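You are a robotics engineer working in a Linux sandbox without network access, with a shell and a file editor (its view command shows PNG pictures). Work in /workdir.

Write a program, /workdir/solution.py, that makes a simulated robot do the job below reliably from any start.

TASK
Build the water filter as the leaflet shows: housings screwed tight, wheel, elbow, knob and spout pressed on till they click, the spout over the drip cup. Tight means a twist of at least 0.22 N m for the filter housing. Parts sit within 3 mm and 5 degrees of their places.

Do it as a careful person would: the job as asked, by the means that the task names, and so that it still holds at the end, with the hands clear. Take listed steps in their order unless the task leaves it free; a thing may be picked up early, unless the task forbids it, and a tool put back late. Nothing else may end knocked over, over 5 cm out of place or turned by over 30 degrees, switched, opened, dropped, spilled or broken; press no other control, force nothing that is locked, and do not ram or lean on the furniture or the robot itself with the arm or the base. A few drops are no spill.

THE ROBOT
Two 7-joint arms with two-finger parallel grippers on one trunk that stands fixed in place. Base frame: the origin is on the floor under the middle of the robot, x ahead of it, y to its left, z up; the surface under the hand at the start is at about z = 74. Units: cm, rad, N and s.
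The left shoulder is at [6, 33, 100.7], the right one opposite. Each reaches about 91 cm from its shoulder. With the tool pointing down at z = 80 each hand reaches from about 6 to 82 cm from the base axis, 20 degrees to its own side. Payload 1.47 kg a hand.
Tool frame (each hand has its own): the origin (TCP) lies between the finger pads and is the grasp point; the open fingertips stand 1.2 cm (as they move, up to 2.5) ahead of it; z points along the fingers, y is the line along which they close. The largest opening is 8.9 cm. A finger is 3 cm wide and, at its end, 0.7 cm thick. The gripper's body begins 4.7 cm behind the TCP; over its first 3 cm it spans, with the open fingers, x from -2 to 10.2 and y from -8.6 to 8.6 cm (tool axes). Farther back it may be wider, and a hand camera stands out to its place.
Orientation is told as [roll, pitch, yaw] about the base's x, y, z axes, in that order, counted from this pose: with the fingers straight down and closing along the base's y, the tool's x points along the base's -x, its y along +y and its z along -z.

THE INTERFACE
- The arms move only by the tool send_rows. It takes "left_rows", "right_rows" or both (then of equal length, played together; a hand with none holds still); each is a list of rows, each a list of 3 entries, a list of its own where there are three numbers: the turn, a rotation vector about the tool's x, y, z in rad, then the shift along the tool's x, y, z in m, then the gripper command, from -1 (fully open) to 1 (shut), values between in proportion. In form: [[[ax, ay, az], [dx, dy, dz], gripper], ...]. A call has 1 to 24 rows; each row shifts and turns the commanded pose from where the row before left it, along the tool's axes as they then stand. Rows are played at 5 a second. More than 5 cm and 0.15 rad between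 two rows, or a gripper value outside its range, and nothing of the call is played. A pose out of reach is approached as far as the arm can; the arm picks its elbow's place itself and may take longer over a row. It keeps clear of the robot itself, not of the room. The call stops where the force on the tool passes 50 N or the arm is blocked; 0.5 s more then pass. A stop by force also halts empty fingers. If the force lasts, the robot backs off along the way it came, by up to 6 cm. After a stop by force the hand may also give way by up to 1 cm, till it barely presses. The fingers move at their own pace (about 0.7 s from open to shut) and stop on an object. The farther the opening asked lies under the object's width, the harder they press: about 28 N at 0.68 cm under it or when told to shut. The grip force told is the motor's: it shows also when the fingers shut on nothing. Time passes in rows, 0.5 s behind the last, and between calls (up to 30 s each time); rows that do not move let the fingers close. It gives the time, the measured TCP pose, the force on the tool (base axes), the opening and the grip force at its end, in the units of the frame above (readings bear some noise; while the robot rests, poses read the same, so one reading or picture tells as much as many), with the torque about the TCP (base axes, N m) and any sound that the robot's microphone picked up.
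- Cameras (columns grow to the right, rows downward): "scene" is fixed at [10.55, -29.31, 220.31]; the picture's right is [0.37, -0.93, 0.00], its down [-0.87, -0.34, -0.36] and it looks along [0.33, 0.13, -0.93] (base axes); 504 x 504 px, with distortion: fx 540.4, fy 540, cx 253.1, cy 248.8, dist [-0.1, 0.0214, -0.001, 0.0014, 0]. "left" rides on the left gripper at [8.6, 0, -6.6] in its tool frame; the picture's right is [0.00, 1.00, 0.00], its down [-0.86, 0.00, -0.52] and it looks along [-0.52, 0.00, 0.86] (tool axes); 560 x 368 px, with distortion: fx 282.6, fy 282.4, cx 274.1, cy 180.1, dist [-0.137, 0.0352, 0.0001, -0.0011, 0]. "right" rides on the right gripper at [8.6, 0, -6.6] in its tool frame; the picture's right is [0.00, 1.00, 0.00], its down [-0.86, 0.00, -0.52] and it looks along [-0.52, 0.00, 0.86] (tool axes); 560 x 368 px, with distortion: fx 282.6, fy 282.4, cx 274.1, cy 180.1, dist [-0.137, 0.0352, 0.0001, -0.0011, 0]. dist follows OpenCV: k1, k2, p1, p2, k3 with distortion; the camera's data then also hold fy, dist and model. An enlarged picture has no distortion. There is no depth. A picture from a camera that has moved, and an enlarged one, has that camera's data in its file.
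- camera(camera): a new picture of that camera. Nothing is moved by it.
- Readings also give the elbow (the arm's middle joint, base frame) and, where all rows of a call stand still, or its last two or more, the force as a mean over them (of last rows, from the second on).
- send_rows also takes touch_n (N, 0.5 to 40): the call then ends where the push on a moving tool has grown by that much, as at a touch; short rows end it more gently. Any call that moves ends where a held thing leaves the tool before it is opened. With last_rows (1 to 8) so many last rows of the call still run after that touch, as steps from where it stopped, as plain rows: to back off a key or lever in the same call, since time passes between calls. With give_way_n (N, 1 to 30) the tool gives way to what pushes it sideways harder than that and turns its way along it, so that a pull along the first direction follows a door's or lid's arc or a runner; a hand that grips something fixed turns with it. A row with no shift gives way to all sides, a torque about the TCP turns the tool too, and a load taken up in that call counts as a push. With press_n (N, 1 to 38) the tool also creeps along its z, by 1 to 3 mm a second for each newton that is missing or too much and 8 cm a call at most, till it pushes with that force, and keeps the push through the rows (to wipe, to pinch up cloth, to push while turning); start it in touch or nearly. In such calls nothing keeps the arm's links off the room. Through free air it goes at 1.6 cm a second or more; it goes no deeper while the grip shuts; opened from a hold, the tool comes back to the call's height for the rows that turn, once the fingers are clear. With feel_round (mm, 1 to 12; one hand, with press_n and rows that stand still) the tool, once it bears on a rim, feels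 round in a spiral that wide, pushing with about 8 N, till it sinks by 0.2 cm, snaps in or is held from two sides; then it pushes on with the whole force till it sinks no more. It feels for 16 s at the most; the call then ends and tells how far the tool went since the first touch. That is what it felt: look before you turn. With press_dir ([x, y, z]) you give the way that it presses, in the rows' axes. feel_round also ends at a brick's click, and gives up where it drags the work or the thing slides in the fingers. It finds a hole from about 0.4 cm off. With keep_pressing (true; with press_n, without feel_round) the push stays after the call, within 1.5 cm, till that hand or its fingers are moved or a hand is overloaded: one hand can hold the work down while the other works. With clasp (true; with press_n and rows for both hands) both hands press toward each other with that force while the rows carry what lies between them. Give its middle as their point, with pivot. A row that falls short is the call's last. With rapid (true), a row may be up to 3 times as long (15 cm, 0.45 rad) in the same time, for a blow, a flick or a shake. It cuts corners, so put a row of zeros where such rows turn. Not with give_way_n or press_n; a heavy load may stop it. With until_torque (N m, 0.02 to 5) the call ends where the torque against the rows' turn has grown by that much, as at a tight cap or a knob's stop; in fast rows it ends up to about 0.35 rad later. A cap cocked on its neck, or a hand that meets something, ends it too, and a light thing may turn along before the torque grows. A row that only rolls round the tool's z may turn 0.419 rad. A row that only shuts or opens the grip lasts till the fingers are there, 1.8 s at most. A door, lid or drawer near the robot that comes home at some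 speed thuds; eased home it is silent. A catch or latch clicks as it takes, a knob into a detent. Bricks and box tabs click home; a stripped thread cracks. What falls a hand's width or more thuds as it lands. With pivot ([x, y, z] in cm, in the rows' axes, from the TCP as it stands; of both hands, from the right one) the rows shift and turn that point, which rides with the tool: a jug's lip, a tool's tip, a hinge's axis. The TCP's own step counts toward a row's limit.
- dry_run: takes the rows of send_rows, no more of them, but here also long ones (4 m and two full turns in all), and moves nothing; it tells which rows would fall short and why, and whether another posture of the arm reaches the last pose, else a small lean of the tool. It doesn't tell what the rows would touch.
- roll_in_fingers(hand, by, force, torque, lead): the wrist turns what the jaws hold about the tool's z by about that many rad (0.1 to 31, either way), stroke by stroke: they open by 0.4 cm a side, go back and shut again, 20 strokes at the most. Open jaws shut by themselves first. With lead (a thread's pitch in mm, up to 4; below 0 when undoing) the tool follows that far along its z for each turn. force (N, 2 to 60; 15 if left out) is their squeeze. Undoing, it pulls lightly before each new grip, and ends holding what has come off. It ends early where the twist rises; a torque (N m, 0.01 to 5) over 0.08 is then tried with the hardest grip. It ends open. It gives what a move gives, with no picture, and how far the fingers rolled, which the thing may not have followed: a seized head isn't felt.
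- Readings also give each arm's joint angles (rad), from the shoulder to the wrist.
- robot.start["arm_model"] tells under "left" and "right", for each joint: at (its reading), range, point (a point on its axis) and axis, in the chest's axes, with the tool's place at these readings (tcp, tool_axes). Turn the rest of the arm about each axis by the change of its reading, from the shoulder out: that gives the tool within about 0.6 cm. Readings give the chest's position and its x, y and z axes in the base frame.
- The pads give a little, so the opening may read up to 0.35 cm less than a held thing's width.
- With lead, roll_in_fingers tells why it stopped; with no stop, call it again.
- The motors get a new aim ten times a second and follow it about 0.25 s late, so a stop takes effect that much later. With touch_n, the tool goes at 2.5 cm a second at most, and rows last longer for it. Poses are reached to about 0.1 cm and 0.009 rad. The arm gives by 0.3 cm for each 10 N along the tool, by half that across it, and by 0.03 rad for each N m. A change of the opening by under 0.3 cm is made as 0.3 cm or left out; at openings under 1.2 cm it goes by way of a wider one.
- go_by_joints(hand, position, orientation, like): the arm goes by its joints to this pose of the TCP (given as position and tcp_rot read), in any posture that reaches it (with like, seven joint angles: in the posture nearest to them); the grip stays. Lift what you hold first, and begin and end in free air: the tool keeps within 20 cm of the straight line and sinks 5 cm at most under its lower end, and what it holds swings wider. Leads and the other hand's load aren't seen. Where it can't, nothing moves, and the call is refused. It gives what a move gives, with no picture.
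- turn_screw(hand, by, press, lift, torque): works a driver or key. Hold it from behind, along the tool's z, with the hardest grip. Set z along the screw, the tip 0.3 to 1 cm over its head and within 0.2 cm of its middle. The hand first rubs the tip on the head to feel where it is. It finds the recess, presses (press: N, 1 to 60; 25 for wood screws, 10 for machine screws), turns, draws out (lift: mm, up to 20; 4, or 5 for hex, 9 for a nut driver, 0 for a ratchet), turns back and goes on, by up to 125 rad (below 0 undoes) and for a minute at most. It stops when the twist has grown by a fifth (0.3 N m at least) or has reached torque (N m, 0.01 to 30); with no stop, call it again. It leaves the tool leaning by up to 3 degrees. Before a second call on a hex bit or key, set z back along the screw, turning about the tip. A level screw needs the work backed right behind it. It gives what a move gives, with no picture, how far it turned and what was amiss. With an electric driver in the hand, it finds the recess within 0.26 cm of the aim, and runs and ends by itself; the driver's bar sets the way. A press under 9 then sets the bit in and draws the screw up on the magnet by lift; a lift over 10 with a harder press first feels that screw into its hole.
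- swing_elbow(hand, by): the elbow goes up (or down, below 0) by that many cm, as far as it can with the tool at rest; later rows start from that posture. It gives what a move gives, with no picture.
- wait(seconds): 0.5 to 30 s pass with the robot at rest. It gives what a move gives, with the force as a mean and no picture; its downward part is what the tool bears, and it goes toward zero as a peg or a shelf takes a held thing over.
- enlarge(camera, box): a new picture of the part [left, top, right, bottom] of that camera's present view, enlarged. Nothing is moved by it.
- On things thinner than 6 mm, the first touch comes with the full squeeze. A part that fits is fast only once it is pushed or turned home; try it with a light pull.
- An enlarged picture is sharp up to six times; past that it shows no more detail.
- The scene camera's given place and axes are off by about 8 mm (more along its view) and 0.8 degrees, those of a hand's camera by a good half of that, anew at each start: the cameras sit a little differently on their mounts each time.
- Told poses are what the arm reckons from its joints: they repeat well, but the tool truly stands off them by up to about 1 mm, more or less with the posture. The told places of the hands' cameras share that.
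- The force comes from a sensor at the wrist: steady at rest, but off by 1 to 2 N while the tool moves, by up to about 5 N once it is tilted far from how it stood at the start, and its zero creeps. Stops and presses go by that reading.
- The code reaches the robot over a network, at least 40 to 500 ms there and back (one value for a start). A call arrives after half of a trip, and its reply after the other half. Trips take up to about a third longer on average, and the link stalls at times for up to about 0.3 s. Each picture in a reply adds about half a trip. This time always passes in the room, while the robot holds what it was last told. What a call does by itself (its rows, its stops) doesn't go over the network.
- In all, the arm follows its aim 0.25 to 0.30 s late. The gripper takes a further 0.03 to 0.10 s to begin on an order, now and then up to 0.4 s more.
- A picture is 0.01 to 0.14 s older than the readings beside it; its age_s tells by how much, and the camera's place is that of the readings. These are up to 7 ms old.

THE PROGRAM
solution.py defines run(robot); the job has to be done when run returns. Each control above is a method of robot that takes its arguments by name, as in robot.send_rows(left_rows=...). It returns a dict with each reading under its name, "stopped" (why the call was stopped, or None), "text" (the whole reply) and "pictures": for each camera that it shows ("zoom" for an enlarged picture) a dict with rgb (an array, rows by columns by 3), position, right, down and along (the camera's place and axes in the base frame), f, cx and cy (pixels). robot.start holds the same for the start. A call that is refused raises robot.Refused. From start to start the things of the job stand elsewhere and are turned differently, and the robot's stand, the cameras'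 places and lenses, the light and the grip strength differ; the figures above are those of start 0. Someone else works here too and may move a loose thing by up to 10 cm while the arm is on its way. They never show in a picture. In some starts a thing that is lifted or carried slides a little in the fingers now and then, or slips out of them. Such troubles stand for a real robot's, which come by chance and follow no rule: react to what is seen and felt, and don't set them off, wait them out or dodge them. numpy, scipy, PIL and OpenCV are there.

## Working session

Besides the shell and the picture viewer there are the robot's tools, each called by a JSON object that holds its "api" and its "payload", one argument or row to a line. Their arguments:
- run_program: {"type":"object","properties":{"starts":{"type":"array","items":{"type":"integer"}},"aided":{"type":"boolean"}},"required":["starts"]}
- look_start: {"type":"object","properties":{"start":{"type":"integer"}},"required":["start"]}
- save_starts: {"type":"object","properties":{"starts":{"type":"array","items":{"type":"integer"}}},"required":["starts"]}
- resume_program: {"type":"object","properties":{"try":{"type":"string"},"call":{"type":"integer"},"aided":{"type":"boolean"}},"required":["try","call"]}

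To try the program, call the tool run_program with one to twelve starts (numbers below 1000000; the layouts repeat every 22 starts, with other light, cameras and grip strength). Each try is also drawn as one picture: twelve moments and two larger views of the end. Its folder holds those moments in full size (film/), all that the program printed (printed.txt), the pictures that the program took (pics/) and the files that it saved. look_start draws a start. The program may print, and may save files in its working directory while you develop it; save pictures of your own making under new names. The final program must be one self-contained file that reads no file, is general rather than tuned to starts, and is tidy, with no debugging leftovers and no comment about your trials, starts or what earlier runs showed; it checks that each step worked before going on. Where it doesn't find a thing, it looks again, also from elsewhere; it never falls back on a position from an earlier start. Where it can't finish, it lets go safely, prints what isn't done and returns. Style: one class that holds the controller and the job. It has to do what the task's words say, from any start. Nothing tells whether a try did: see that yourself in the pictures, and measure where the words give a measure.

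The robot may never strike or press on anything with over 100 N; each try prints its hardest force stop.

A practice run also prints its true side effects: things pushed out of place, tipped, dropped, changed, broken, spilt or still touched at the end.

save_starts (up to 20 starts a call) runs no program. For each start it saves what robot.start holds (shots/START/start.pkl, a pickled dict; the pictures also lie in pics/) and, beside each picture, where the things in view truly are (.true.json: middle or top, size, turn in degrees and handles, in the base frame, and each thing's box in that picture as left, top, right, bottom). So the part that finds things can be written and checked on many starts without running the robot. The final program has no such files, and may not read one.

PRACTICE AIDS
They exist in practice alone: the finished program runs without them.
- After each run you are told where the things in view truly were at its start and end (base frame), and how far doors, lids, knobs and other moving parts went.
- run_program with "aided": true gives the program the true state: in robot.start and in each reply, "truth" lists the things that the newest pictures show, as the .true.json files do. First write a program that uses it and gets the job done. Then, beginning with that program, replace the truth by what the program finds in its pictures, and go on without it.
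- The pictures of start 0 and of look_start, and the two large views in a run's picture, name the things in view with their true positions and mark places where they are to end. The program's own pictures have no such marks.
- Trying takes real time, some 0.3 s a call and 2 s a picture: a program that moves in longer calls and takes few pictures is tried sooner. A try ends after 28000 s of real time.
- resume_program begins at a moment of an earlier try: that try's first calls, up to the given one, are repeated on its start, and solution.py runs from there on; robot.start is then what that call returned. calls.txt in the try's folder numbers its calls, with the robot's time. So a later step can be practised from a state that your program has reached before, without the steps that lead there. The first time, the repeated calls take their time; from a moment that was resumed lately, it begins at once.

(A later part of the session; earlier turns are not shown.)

```bash
cd /workdir; wc -l src/*.py dev/*.py; cat src/a_geometry.py src/b_parts.py
```

```text
   216 src/a_geometry.py
   143 src/b_parts.py
   387 src/c_vision.py
   320 src/d_planning.py
   138 src/e_robot.py
   133 src/f_finding.py
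   144 src/g_handling.py
   185 src/h_job.py
    57 dev/ba.py
    58 dev/base0.py
    12 dev/cam.py
    87 dev/dbg.py
    15 dev/e1.py
    20 dev/e2.py
    29 dev/e3.py
    30 dev/e4.py
     4 dev/ed.py
    37 dev/kin.py
    50 dev/lib.py
     8 dev/m1.py
    17 dev/m2.py
     7 dev/m2b.py
    27 dev/m3.py
    36 dev/m4.py
    46 dev/meas.py
    15 dev/mont.py
    18 dev/off.py
    30 dev/ov.py
    12 dev/pv.py
     4 dev/s1.py
     8 dev/s2.py
    16 dev/t1.py
    15 dev/t10.py
    12 dev/t11.py
    14 dev/t12.py
    18 dev/t13.py
    14 dev/t14.py
    17 dev/t15.py
    18 dev/t16.py
     8 dev/t17.py
    16 dev/t18.py
    39 dev/t19.py
    12 dev/t2.py
    13 dev/t20.py
    18 dev/t21.py
    11 dev/t22.py
    14 dev/t3.py
    30 dev/t4.py
     9 dev/t5.py
    21 dev/t6.py
    11 dev/t7.py
    18 dev/t8.py
     7 dev/t9.py
     1 dev/x0.py
    13 dev/x1.py
    44 dev/x2.py
    16 dev/x3.py
    33 dev/xl.py
  2751 total
"""Builds the water filter kit as its leaflet shows, with two arms and their hand cameras.

Lengths are in cm, angles in rad, forces in N. A pose is a 4 x 4 matrix. A part's own frame has
its origin under the part and z along its axis.
"""
from collections import namedtuple
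from functools import cache
from itertools import product
from types import SimpleNamespace

import cv2
import numpy as np
from scipy.spatial.transform import Rotation

X, Y, Z = np.eye(3)
TABLE = 74.0
HANDS = ("left", "right")
FINGERS_DOWN = np.diag([-1.0, 1.0, -1.0])
WIDEST = 8.88
CROSSING = 20
STILL = (np.zeros(3), np.zeros(3))
EIGHTHS = np.arange(8) * np.pi / 4


# ---------------------------------------------------------------- poses

def unit(v):
    return v / np.maximum(np.linalg.norm(v, axis=-1, keepdims=True), 1e-9)


def turn(vector):
    return cv2.Rodrigues(np.array(vector, float))[0]


def turn_vector(matrix):
    return Rotation.from_matrix(matrix).as_rotvec()


def pose(place=(0, 0, 0), axes=np.eye(3)):
    result = np.eye(4)
    result[:3, :3], result[:3, 3] = axes, place
    return result


def yawed(place, yaw):
    return pose(place, turn(Z * yaw))


def twisted(twist):
    return pose(twist[:3], turn(twist[3:]))


def inverse(frame):
    return pose(-frame[:3, 3] @ frame[:3, :3], frame[:3, :3].T)


def carry(frame, points):
    return np.asarray(points, float) @ frame[:3, :3].T + frame[:3, 3]


def shifted(frame, shift):
    return pose(shift) @ frame


def axes_along(z, y_hint=Y):
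    """Right-handed axes with the given z, and y as near to the hint as it can be."""
    z = unit(np.array(z, float))
    x = np.cross(y_hint, z)
    x = unit(x if np.linalg.norm(x) > 1e-6 else np.cross(Z, z) + np.cross(X, z))
    return np.column_stack([x, np.cross(z, x), z])


def heading(vector):
    return np.arctan2(vector[1], vector[0])


def angle_between(a, b):
    return np.arccos(np.clip(unit(np.array(a, float)) @ unit(np.array(b, float)), -1, 1))


# ---------------------------------------------------------------- shapes

Solid = namedtuple("Solid", "frame half bore is_round has_rims")


def tube(low, high, radius, bore=0.0, at=(0, 0, 0), along=Z, has_rims=True):
    axes = axes_along(along)
    return Solid(pose(np.array(at) + axes[:, 2] * (low + high) / 2, axes),
                 np.array([radius, radius, (high - low) / 2]), bore, True, has_rims)


def box(low, high, frame=np.eye(4), has_rims=True):
    low, high = np.array(low, float), np.array(high, float)
    return Solid(frame @ pose((low + high) / 2), (high - low) / 2, 0.0, False, has_rims)


def shape_of(solids):
    """Packs solids into arrays."""
    frames, half, bore, is_round, _ = (np.array(column) for column in zip(*solids))
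    return SimpleNamespace(solids=solids, frames=frames, half=half, bore=bore, is_round=is_round, creases={})


def creases(shape, spacing):
    """Points and tangents along a shape's rims and corners."""
    points, tangents = [], []
    for frame, half, bore, is_round, _ in (solid for solid in shape.solids if solid.has_rims):
        if is_round:
            for radius in filter(None, (half[0], bore)):
                a = np.linspace(0, 2 * np.pi, max(12, int(2 * np.pi * radius / spacing)), False)
                for z in (-half[2], half[2]):
                    points.append(carry(frame, np.c_[radius * np.cos(a), radius * np.sin(a), z + 0 * a]))
                    tangents.append(np.c_[-np.sin(a), np.cos(a), 0 * a] @ frame[:3, :3].T)
            continue
        for axis in range(3):
            steps = np.arange(0.3 - half[axis], half[axis] - 0.2, spacing * 2)
            for signs in ((1, 1), (1, -1), (-1, 1), (-1, -1)):
                line = np.tile(np.insert(signs, axis, 0) * half, (len(steps), 1))
                line[:, axis] = steps
                points.append(carry(frame, line))
                tangents.append(np.tile(frame[:3, axis], (len(steps), 1)))
    return np.vstack(points), np.vstack(tangents)


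def limbs(shape, eye, spacing):
    """Points and tangents along the lines where round solids turn away from the eye."""
    points, tangents = [np.empty((0, 3))], [np.empty((0, 3))]
    for frame, half, _, is_round, _ in shape.solids:
        local = (eye - frame[:3, 3]) @ frame[:3, :3]
        distance = np.hypot(local[0], local[1])
        z = np.arange(0.12 - half[2], half[2] - 0.1, spacing)
        if is_round and distance > 1.2 * half[0]:
            for side in (-1, 1):
                a = heading(local) + side * np.arccos(half[0] / distance)
                points.append(carry(frame, np.c_[half[0] * np.cos(a) + 0 * z, half[0] * np.sin(a) + 0 * z, z]))
                tangents.append(np.tile(frame[:3, 2], (len(z), 1)))
    return np.vstack(points), np.vstack(tangents)


def hidden(shape, points, eye, grow=-0.03):
    """Which points the shape hides from the eye; all in the shape's frame."""
    axes, middles = shape.frames[:, :3, :3], shape.frames[:, None, :3, 3]
    start = (points - middles) @ axes
    way = (eye - points) @ axes + 1e-12
    half = shape.half[:, None] + grow
    first, second = (-half - start) / way, (half - start) / way
    near = np.minimum(first, second).max(-1).clip(0)
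    far = np.maximum(first, second).min(-1).clip(None, 1)
    a = (way[..., :2] ** 2).sum(-1)
    b = (way * start)[..., :2].sum(-1)
    c = (start[..., :2] ** 2).sum(-1)

    def within(radius):
        root = np.sqrt((b * b - a * (c - radius ** 2)).clip(0))
        return (-b - root) / a, (root - b) / a

    enter, leave = within(half[..., 0])
    is_round = shape.is_round[:, None]
    near, far = np.where(is_round, np.maximum(near, enter), near), np.where(is_round, np.minimum(far, leave), far)
    enter, leave = within(shape.bore[:, None] - grow)
    through_bore = (shape.bore[:, None] > 0) & (enter <= near) & (far <= leave)
    return ((near < far) & ~through_bore).any(0)


def distance_to(shape, points):
    """Signed distance from each point to the shape."""
    local = np.abs((points - shape.frames[:, None, :3, 3]) @ shape.frames[:, :3, :3])
    beyond = local - shape.half[:, None]
    radial = np.hypot(local[..., 0], local[..., 1])
    radial = np.maximum(radial - shape.half[:, None, 0], np.where(shape.bore > 0, shape.bore, -1e3)[:, None] - radial)
    beyond[shape.is_round, :, 0] = radial[shape.is_round]
    beyond[shape.is_round, :, 1] = -1e3
    return (np.linalg.norm(beyond.clip(0), axis=-1) + beyond.max(-1).clip(None, 0)).min(0)


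def skin(shape, spacing):
    """Points spread over a shape's outside."""
    points = []
    for frame, half, bore, is_round, _ in shape.solids:
        x, y, z = (np.linspace(-h, h, int(2 * h / spacing) + 2) for h in half)
        if is_round:
            radii = np.linspace(half[0], bore, int((half[0] - bore) / spacing) + 2)
            rings = [(half[0], level) for level in z] + [(r, level) for r in radii[1:] for level in z[[0, -1]]]
            for radius, level in rings:
                a = np.linspace(0, 2 * np.pi, int(2 * np.pi * radius / spacing) + 1, False)
                points.append(carry(frame, np.c_[radius * np.cos(a), radius * np.sin(a), level + 0 * a]))
        else:
            grid = np.stack(np.meshgrid(x, y, z), -1).reshape(-1, 3)
            points.append(carry(frame, grid[(np.abs(grid) > np.array(half) - 1e-6).any(1)]))
    return np.vstack(points)


def fingertip(gap):
    """How far the fingertips stand ahead of the TCP; they swing on an arc."""
    return np.sqrt(5.5 ** 2 - (gap / 2 - 0.9) ** 2) - 3.0


def fingers(gap):
    """The solids of both fingers and their links, in the tool's frame."""
    tip, pad = fingertip(gap), gap / 2
    return [solid for side in (np.eye(4), yawed((0, 0, 0), np.pi)) for solid in (
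        box((-1.55, pad, tip - 1.2), (1.55, pad + 0.7, tip), side),
        box((-1.55, pad, tip - 4.3), (1.55, pad + 1.3, tip - 1.2), side),
        box((-1.3, pad, tip - 5.2), (1.3, pad + 2.0, tip - 4.0), side),
        box((-1.3, pad, tip - 6.4), (1.3, pad + 3.6, tip - 5.2), side),
        box((-0.8, pad, tip - 9.5), (0.8, 5.8 + 0.33 * gap, tip - 6.4), side))]


HAND_BODY = [box((-2.4, -5.3, -8), (2.4, 5.3, -4.7)), box((-3.6, -5.3, -15), (3.6, 5.3, -8)),
             box((-5.7, -2.2, -12.2), (-3, 2.2, -8.2)), box((7.3, -1.5, -10.3), (11.2, 1.5, -6.5)),
             box((3, -0.6, -13), (8, 0.6, -9)), tube(-19, -15, 5.4)]
BODY_POINTS = skin(shape_of(HAND_BODY), 1.3)


@cache
def hand_points(gap):
    return np.vstack([skin(shape_of(fingers(gap)), 0.7), BODY_POINTS])


# ---------------------------------------------------------------- the kit

COLOURS = {  # brightness, warmth and greenness beside the table's wood: means, then spreads
    "wood": ((-0.1, 0.03, 0.0), (0.7, 0.17, 0.06)), "white": ((0.4, -0.5, -0.04), (0.35, 0.18, 0.06)),
    "grey": ((-0.3, -0.6, -0.05), (0.35, 0.15, 0.06)), "black": ((-0.75, -0.53, -0.06), (0.45, 0.18, 0.06)),
    "glass": ((0.05, -0.72, -0.03), (0.3, 0.18, 0.06)), "chrome": ((0.1, -0.48, -0.04), (0.7, 0.22, 0.07)),
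    "blue": ((-0.4, -1.42, -0.1), (0.5, 0.35, 0.12)), "red": ((-0.25, 0.4, -0.36), (0.5, 0.3, 0.14)),
    "orange": ((-0.25, 0.48, -0.1), (0.5, 0.2, 0.07)), "yellow": ((0.0, 0.65, 0.3), (0.5, 0.35, 0.14)),
    "green": ((-0.5, -0.8, 0.45), (0.5, 0.35, 0.2))}


def hold(width, span, floors, spins=(0.0,), at=(0, 0, 0), turned=(0, 0, 0), cost=0.0):
    """A line that the jaws can close on: its width, its span, and the floors the fingers may reach down to."""
    return SimpleNamespace(width=width, span=span, floors=floors, spins=spins, cost=cost,
                           frame=pose(at, turn(np.radians(turned))))


def grasps_of(shape, holds):
    """The tool poses in which a shape can be gripped, the best first."""
    grasps = []
    for hold, lean, back in product(holds, np.radians(np.arange(-90, 91, 15)), (0, 0.75, 1.5)):
        side, tip, axes = 1 if lean >= 0 else -1, fingertip(hold.width), turn(Y * lean) @ FINGERS_DOWN
        for (rank, floor), spin in product(enumerate(hold.floors), hold.spins):
            corner = np.array([side * (1.55 * np.cos(2 * lean) + back), 0, floor])
            tool = pose(corner - axes @ [-1.55 * side, 0, tip], axes)
            x, _, z = carry(inverse(tool), np.outer(np.linspace(*hold.span, 20), Z)).T
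            covered = np.mean((np.abs(x) < 1.3) & (z < tip) & (z > tip - 4.3))
            tool = hold.frame @ yawed((0, 0, 0), spin) @ tool
            if covered > 0.45 and distance_to(shape, carry(tool, hand_points(hold.width + 0.3)[::2])).min() > 0:
                cost = hold.cost + 0.5 * rank + 1.5 * abs(lean) + 0.3 * (side < 0) + 0.5 * back + 2 * (1 - covered)
                grasps.append(SimpleNamespace(tool=tool, width=hold.width, lean=angle_between(tool[:3, 2], -Z), cost=cost))
    return sorted(grasps, key=lambda grasp: grasp.cost)


def kind(name, holds=(), symmetry=24, rests=(), raised=0.0, **solids):
    """A kind of thing. Its solids come by colour; rests are the turns it may lie in besides upright."""
    shape = shape_of([solid for group in solids.values() for solid in group])
    coats = [skin(shape_of(group), 0.2) for group in solids.values()]
    tints = np.repeat([list(COLOURS).index(colour) for colour in solids], [len(coat) for coat in coats])
    order = np.random.default_rng(0).permutation(len(tints))
    shape.skin, shape.tints = np.vstack(coats)[order], tints[order]
    lying = [pose(-Z * (shape.skin @ tilt[2]).min(), tilt) for tilt in map(turn, np.radians(rests))]
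    rests = [np.eye(4), *lying] + [pose(Z * raised)] * (raised > 0)
    return SimpleNamespace(name=name, solids=solids, shape=shape, symmetry=symmetry, rests=rests,
                           grasps=grasps_of(shape, holds))


def bend(middle, radius, first, last, thickness):
    """A pipe's bend in the y-z plane, as short tubes."""
    angles = np.linspace(first, last, 5)
    knots = middle + radius * np.c_[0 * angles, np.cos(angles), np.sin(angles)]
    return [tube(0, np.linalg.norm(b - a), thickness, at=a, along=b - a, has_rims=False) for a, b in zip(knots, knots[1:])]


STAGES = [np.array([x, 0.6, 0]) for x in (-10.83, -2.53, 5.77)]
INLET, OUTLET = np.array([-16.22, 0.6, 0]), np.array([13.59, 2.0, 0])
VALVE, HOLDER = np.array([16.02, -2.79, 0]), np.array([13.59, -8.4, 0])
SIDE, OTHER_SIDE, OVER = (0, 90, 0), (0, -90, 0), (0, 180, 0)

BASE = kind("base", symmetry=1,
            white=[box((-18.02, -4.75, 0.45), (18.02, 4.75, 2.52)), box((-17.7, -4.44, 2.5), (17.7, 4.44, 2.8), has_rims=False),
                   tube(2.8, 4.7, 1.09, 0.6, OUTLET), tube(2.8, 4.32, 0.99, 0.48, INLET),
                   tube(0.3, 1.4, 3.43, 2.96, HOLDER), tube(0.3, 0.7, 2.96, at=HOLDER, has_rims=False),
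                   *(tube(2.8, 4.29, 2.24, 1.93, at) for at in STAGES)],
            blue=[tube(2.8, 4.57, 0.61, at=at) for at in STAGES],
            chrome=[tube(2.8, 3.2, 0.86, at=VALVE), tube(3.2, 4.23, 0.4, at=VALVE)])
RING = kind("sealing ring", [hold(0.98, (0.08, 0.5), (0.08,), (0, np.pi), Y * 2.26)], raised=1.2,
            red=[tube(0, 0.4, 2.78, 2.32)])
SEDIMENT, CARBON, MINERAL = (
    kind(f"{name} cartridge", [hold(3.56, (4.4, 7), (4.4,)), hold(3.56, (2.4, 5), (2.4,), cost=1.0)], rests=[SIDE],
         **{colour: [tube(0, 6.87, 1.78, 0.64)]})
    for name, colour in (("sediment", "white"), ("carbon", "black"), ("mineral", "orange")))
CAP = kind("cartridge cap", [hold(1.38, (1.1, 2.15), (1.1,)), hold(4.32, (0.25, 1), (0.25,), cost=1.0)],
           blue=[tube(0, 0.98, 2.16), tube(0.98, 2.12, 0.68)])
HOUSING = kind("filter housing", [hold(5.5, (7.1, 9.25), (7.1,)), hold(5.38, (3.6, 6.2), (3.6,), cost=1.0),
                                  hold(5.38, (-3.4, -0.8), (-3.4,), turned=OVER, cost=2.0)], rests=[SIDE],
               glass=[tube(0, 6.97, 2.69)], white=[tube(6.97, 9.3, 2.75), tube(9.3, 10.72, 0.59)])
BAR = kind("top bar", [hold(2.56, (1.2, 2.75), (1.2,), np.arange(6) * np.pi / 6)], symmetry=2,
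           blue=[tube(0, 2.72, 1.3, 0.64), *(solid for side in (-1, 1) for solid in (
               tube(0, 1.12, 1.3, 0.64, X * side * 8.3), box((side * 4.15 - 3.1, -0.79, 0.1), (side * 4.15 + 3.1, 0.79, 1.04))))])
KNOB = kind("knob", [hold(2.34, (0.5, 2.0), (0.5,)), hold(2.34, (-1.5, 0), (-1.5,), turned=OVER, cost=2.0)],
            rests=[SIDE], green=[tube(0, 1.98, 1.17)])
WHEEL = kind("wheel", [hold(3.2, (1.1, 2.1), (1.1, 0.5)), hold(3.2, (-2.05, -1.05), (-2.05, -2.7), turned=OVER, cost=2.0),
                       hold(2.15, (-0.5, 0.5), (-0.7,), at=Z * 1.07, turned=(90, 0, 0), cost=2.5)],
             rests=[SIDE, OVER], yellow=[tube(0, 1.0, 0.59), tube(1.0, 2.11, 1.61)])
ELBOW = kind("elbow", [hold(1.8, (1.6, 3.5), (1.6,), (np.pi / 2, -np.pi / 2)),
                       hold(3.3, (2.0, 3.35), (1.6, 1.0, 0.4), (0, np.pi), Y * 0.74, cost=0.5),
                       *(hold(3.3, (-0.6, 0.6), (-0.75,), (0, np.pi), (0, 0.74, 2.67), side, 1.5) for side in (SIDE, OTHER_SIDE)),
                       *(hold(3.55, (-0.45, 0.45), (-0.75,), (np.pi / 2, -np.pi / 2), Z * 1.78, side, 2.5) for side in (SIDE, OTHER_SIDE))],
             symmetry=1, rests=[SIDE, OTHER_SIDE],
             grey=[tube(0, 1.27, 0.5), tube(1.27, 3.55, 0.9), tube(0.6, 2.05, 0.63, at=Z * 2.67, along=Y),
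                   tube(2.05, 2.39, 0.73, at=Z * 2.67, along=Y)])
COLLAR = kind("spout collar", [hold(3.54, (0.25, 1.3), (0.25,))], chrome=[tube(0, 1.3, 1.75, 1.13), tube(1.3, 1.92, 1.42, 1.13)])
CUP = kind("drip cup", [hold(5.82, (0.9, 2.15), (0.9,))], grey=[tube(0, 2.13, 2.91, 2.6), tube(0, 0.3, 2.6)])
GRID = kind("drip grid", [hold(5.1, (1.7, 2.55), (1.9, 0.5))], chrome=[tube(0, 2.5, 2.54)])
SPOUT = kind("spout", [hold(1.2, (8.5, 11), (9.0,), (np.pi / 2, -np.pi / 2))], symmetry=1, raised=0.9,
             chrome=[tube(0, 1.5, 0.6), tube(1.5, 2.0, 1.3), tube(2.0, 9.7, 0.6, has_rims=False),
                     *bend(np.array([0, -3, 9.7]), 3, 0, np.pi / 2, 0.6),
                     tube(3, 7.5, 0.6, at=Z * 12.7, along=-Y, has_rims=False),
                     *bend(np.array([0, -7.5, 9.7]), 3, np.pi / 2, np.pi, 0.6),
                     tube(8.1, 9.7, 0.6, at=Y * -10.5, has_rims=False)])
STAND = kind("spout's stand", symmetry=1, wood=[box((-2.55, -17.8, 0), (2.55, 2.5, 2.4))],
             black=[tube(2.4, 2.41, 0.56, at=Y * -9.7), tube(2.4, 2.41, 0.66, at=Y * -15.2)])
del ELBOW.rests[0], SPOUT.rests[0]
SEARCH_ORDER = [[BAR, RING, CAP, MINERAL, KNOB, WHEEL, HOUSING], [CUP, SEDIMENT, CARBON, GRID, COLLAR], [ELBOW, SPOUT]]


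def thing_at(kind, frame, score=1.0):
    return SimpleNamespace(kind=kind, frame=frame, score=score)


def among(item, items):
    return any(item is other for other in items)


def seat(kind, at, height, depth, drop=0.0, clicks=False):
    """A part's place on the base, how deep it goes in there, and how far above it the fingers let go."""
    return SimpleNamespace(kind=kind, frame=pose(at + Z * height), depth=depth, drop=drop, clicks=clicks)


SEATS = [*(seat(RING, at, 2.8, 0.2, drop=1.65) for at in STAGES),
         *(seat(kind, at, 2.8, 1.8) for kind, at in zip((SEDIMENT, CARBON, MINERAL), STAGES)),
         *(seat(CAP, at, 9.0, 0.8) for at in STAGES),
         *(seat(HOUSING, at, 3.3, 7.5, drop=0.6) for at in STAGES),
         seat(BAR, STAGES[1], 12.55, 1.5), seat(WHEEL, STAGES[1], 14.25, 1.05, clicks=True),
         seat(ELBOW, INLET, 3.15, 1.25, clicks=True), seat(KNOB, VALVE, 3.2, 1.13, clicks=True),
         seat(COLLAR, OUTLET, 2.8, 1.95), seat(CUP, HOLDER, 0.7, 0.74), seat(GRID, HOLDER, 1.0, 1.87),
         seat(SPOUT, OUTLET, 3.25, 1.5, clicks=True)]


def built(seats):
    """The base with a part in each of these seats, as one kind of thing."""
    solids = dict(BASE.solids)
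    for seat in seats:
        for colour, group in seat.kind.solids.items():
            solids[colour] = solids.get(colour, []) + [solid._replace(frame=seat.frame @ solid.frame) for solid in group]
    return kind("base", symmetry=1, **solids)


def last_seat(kind):
    return [seat for seat in SEATS if seat.kind is kind][-1]
```

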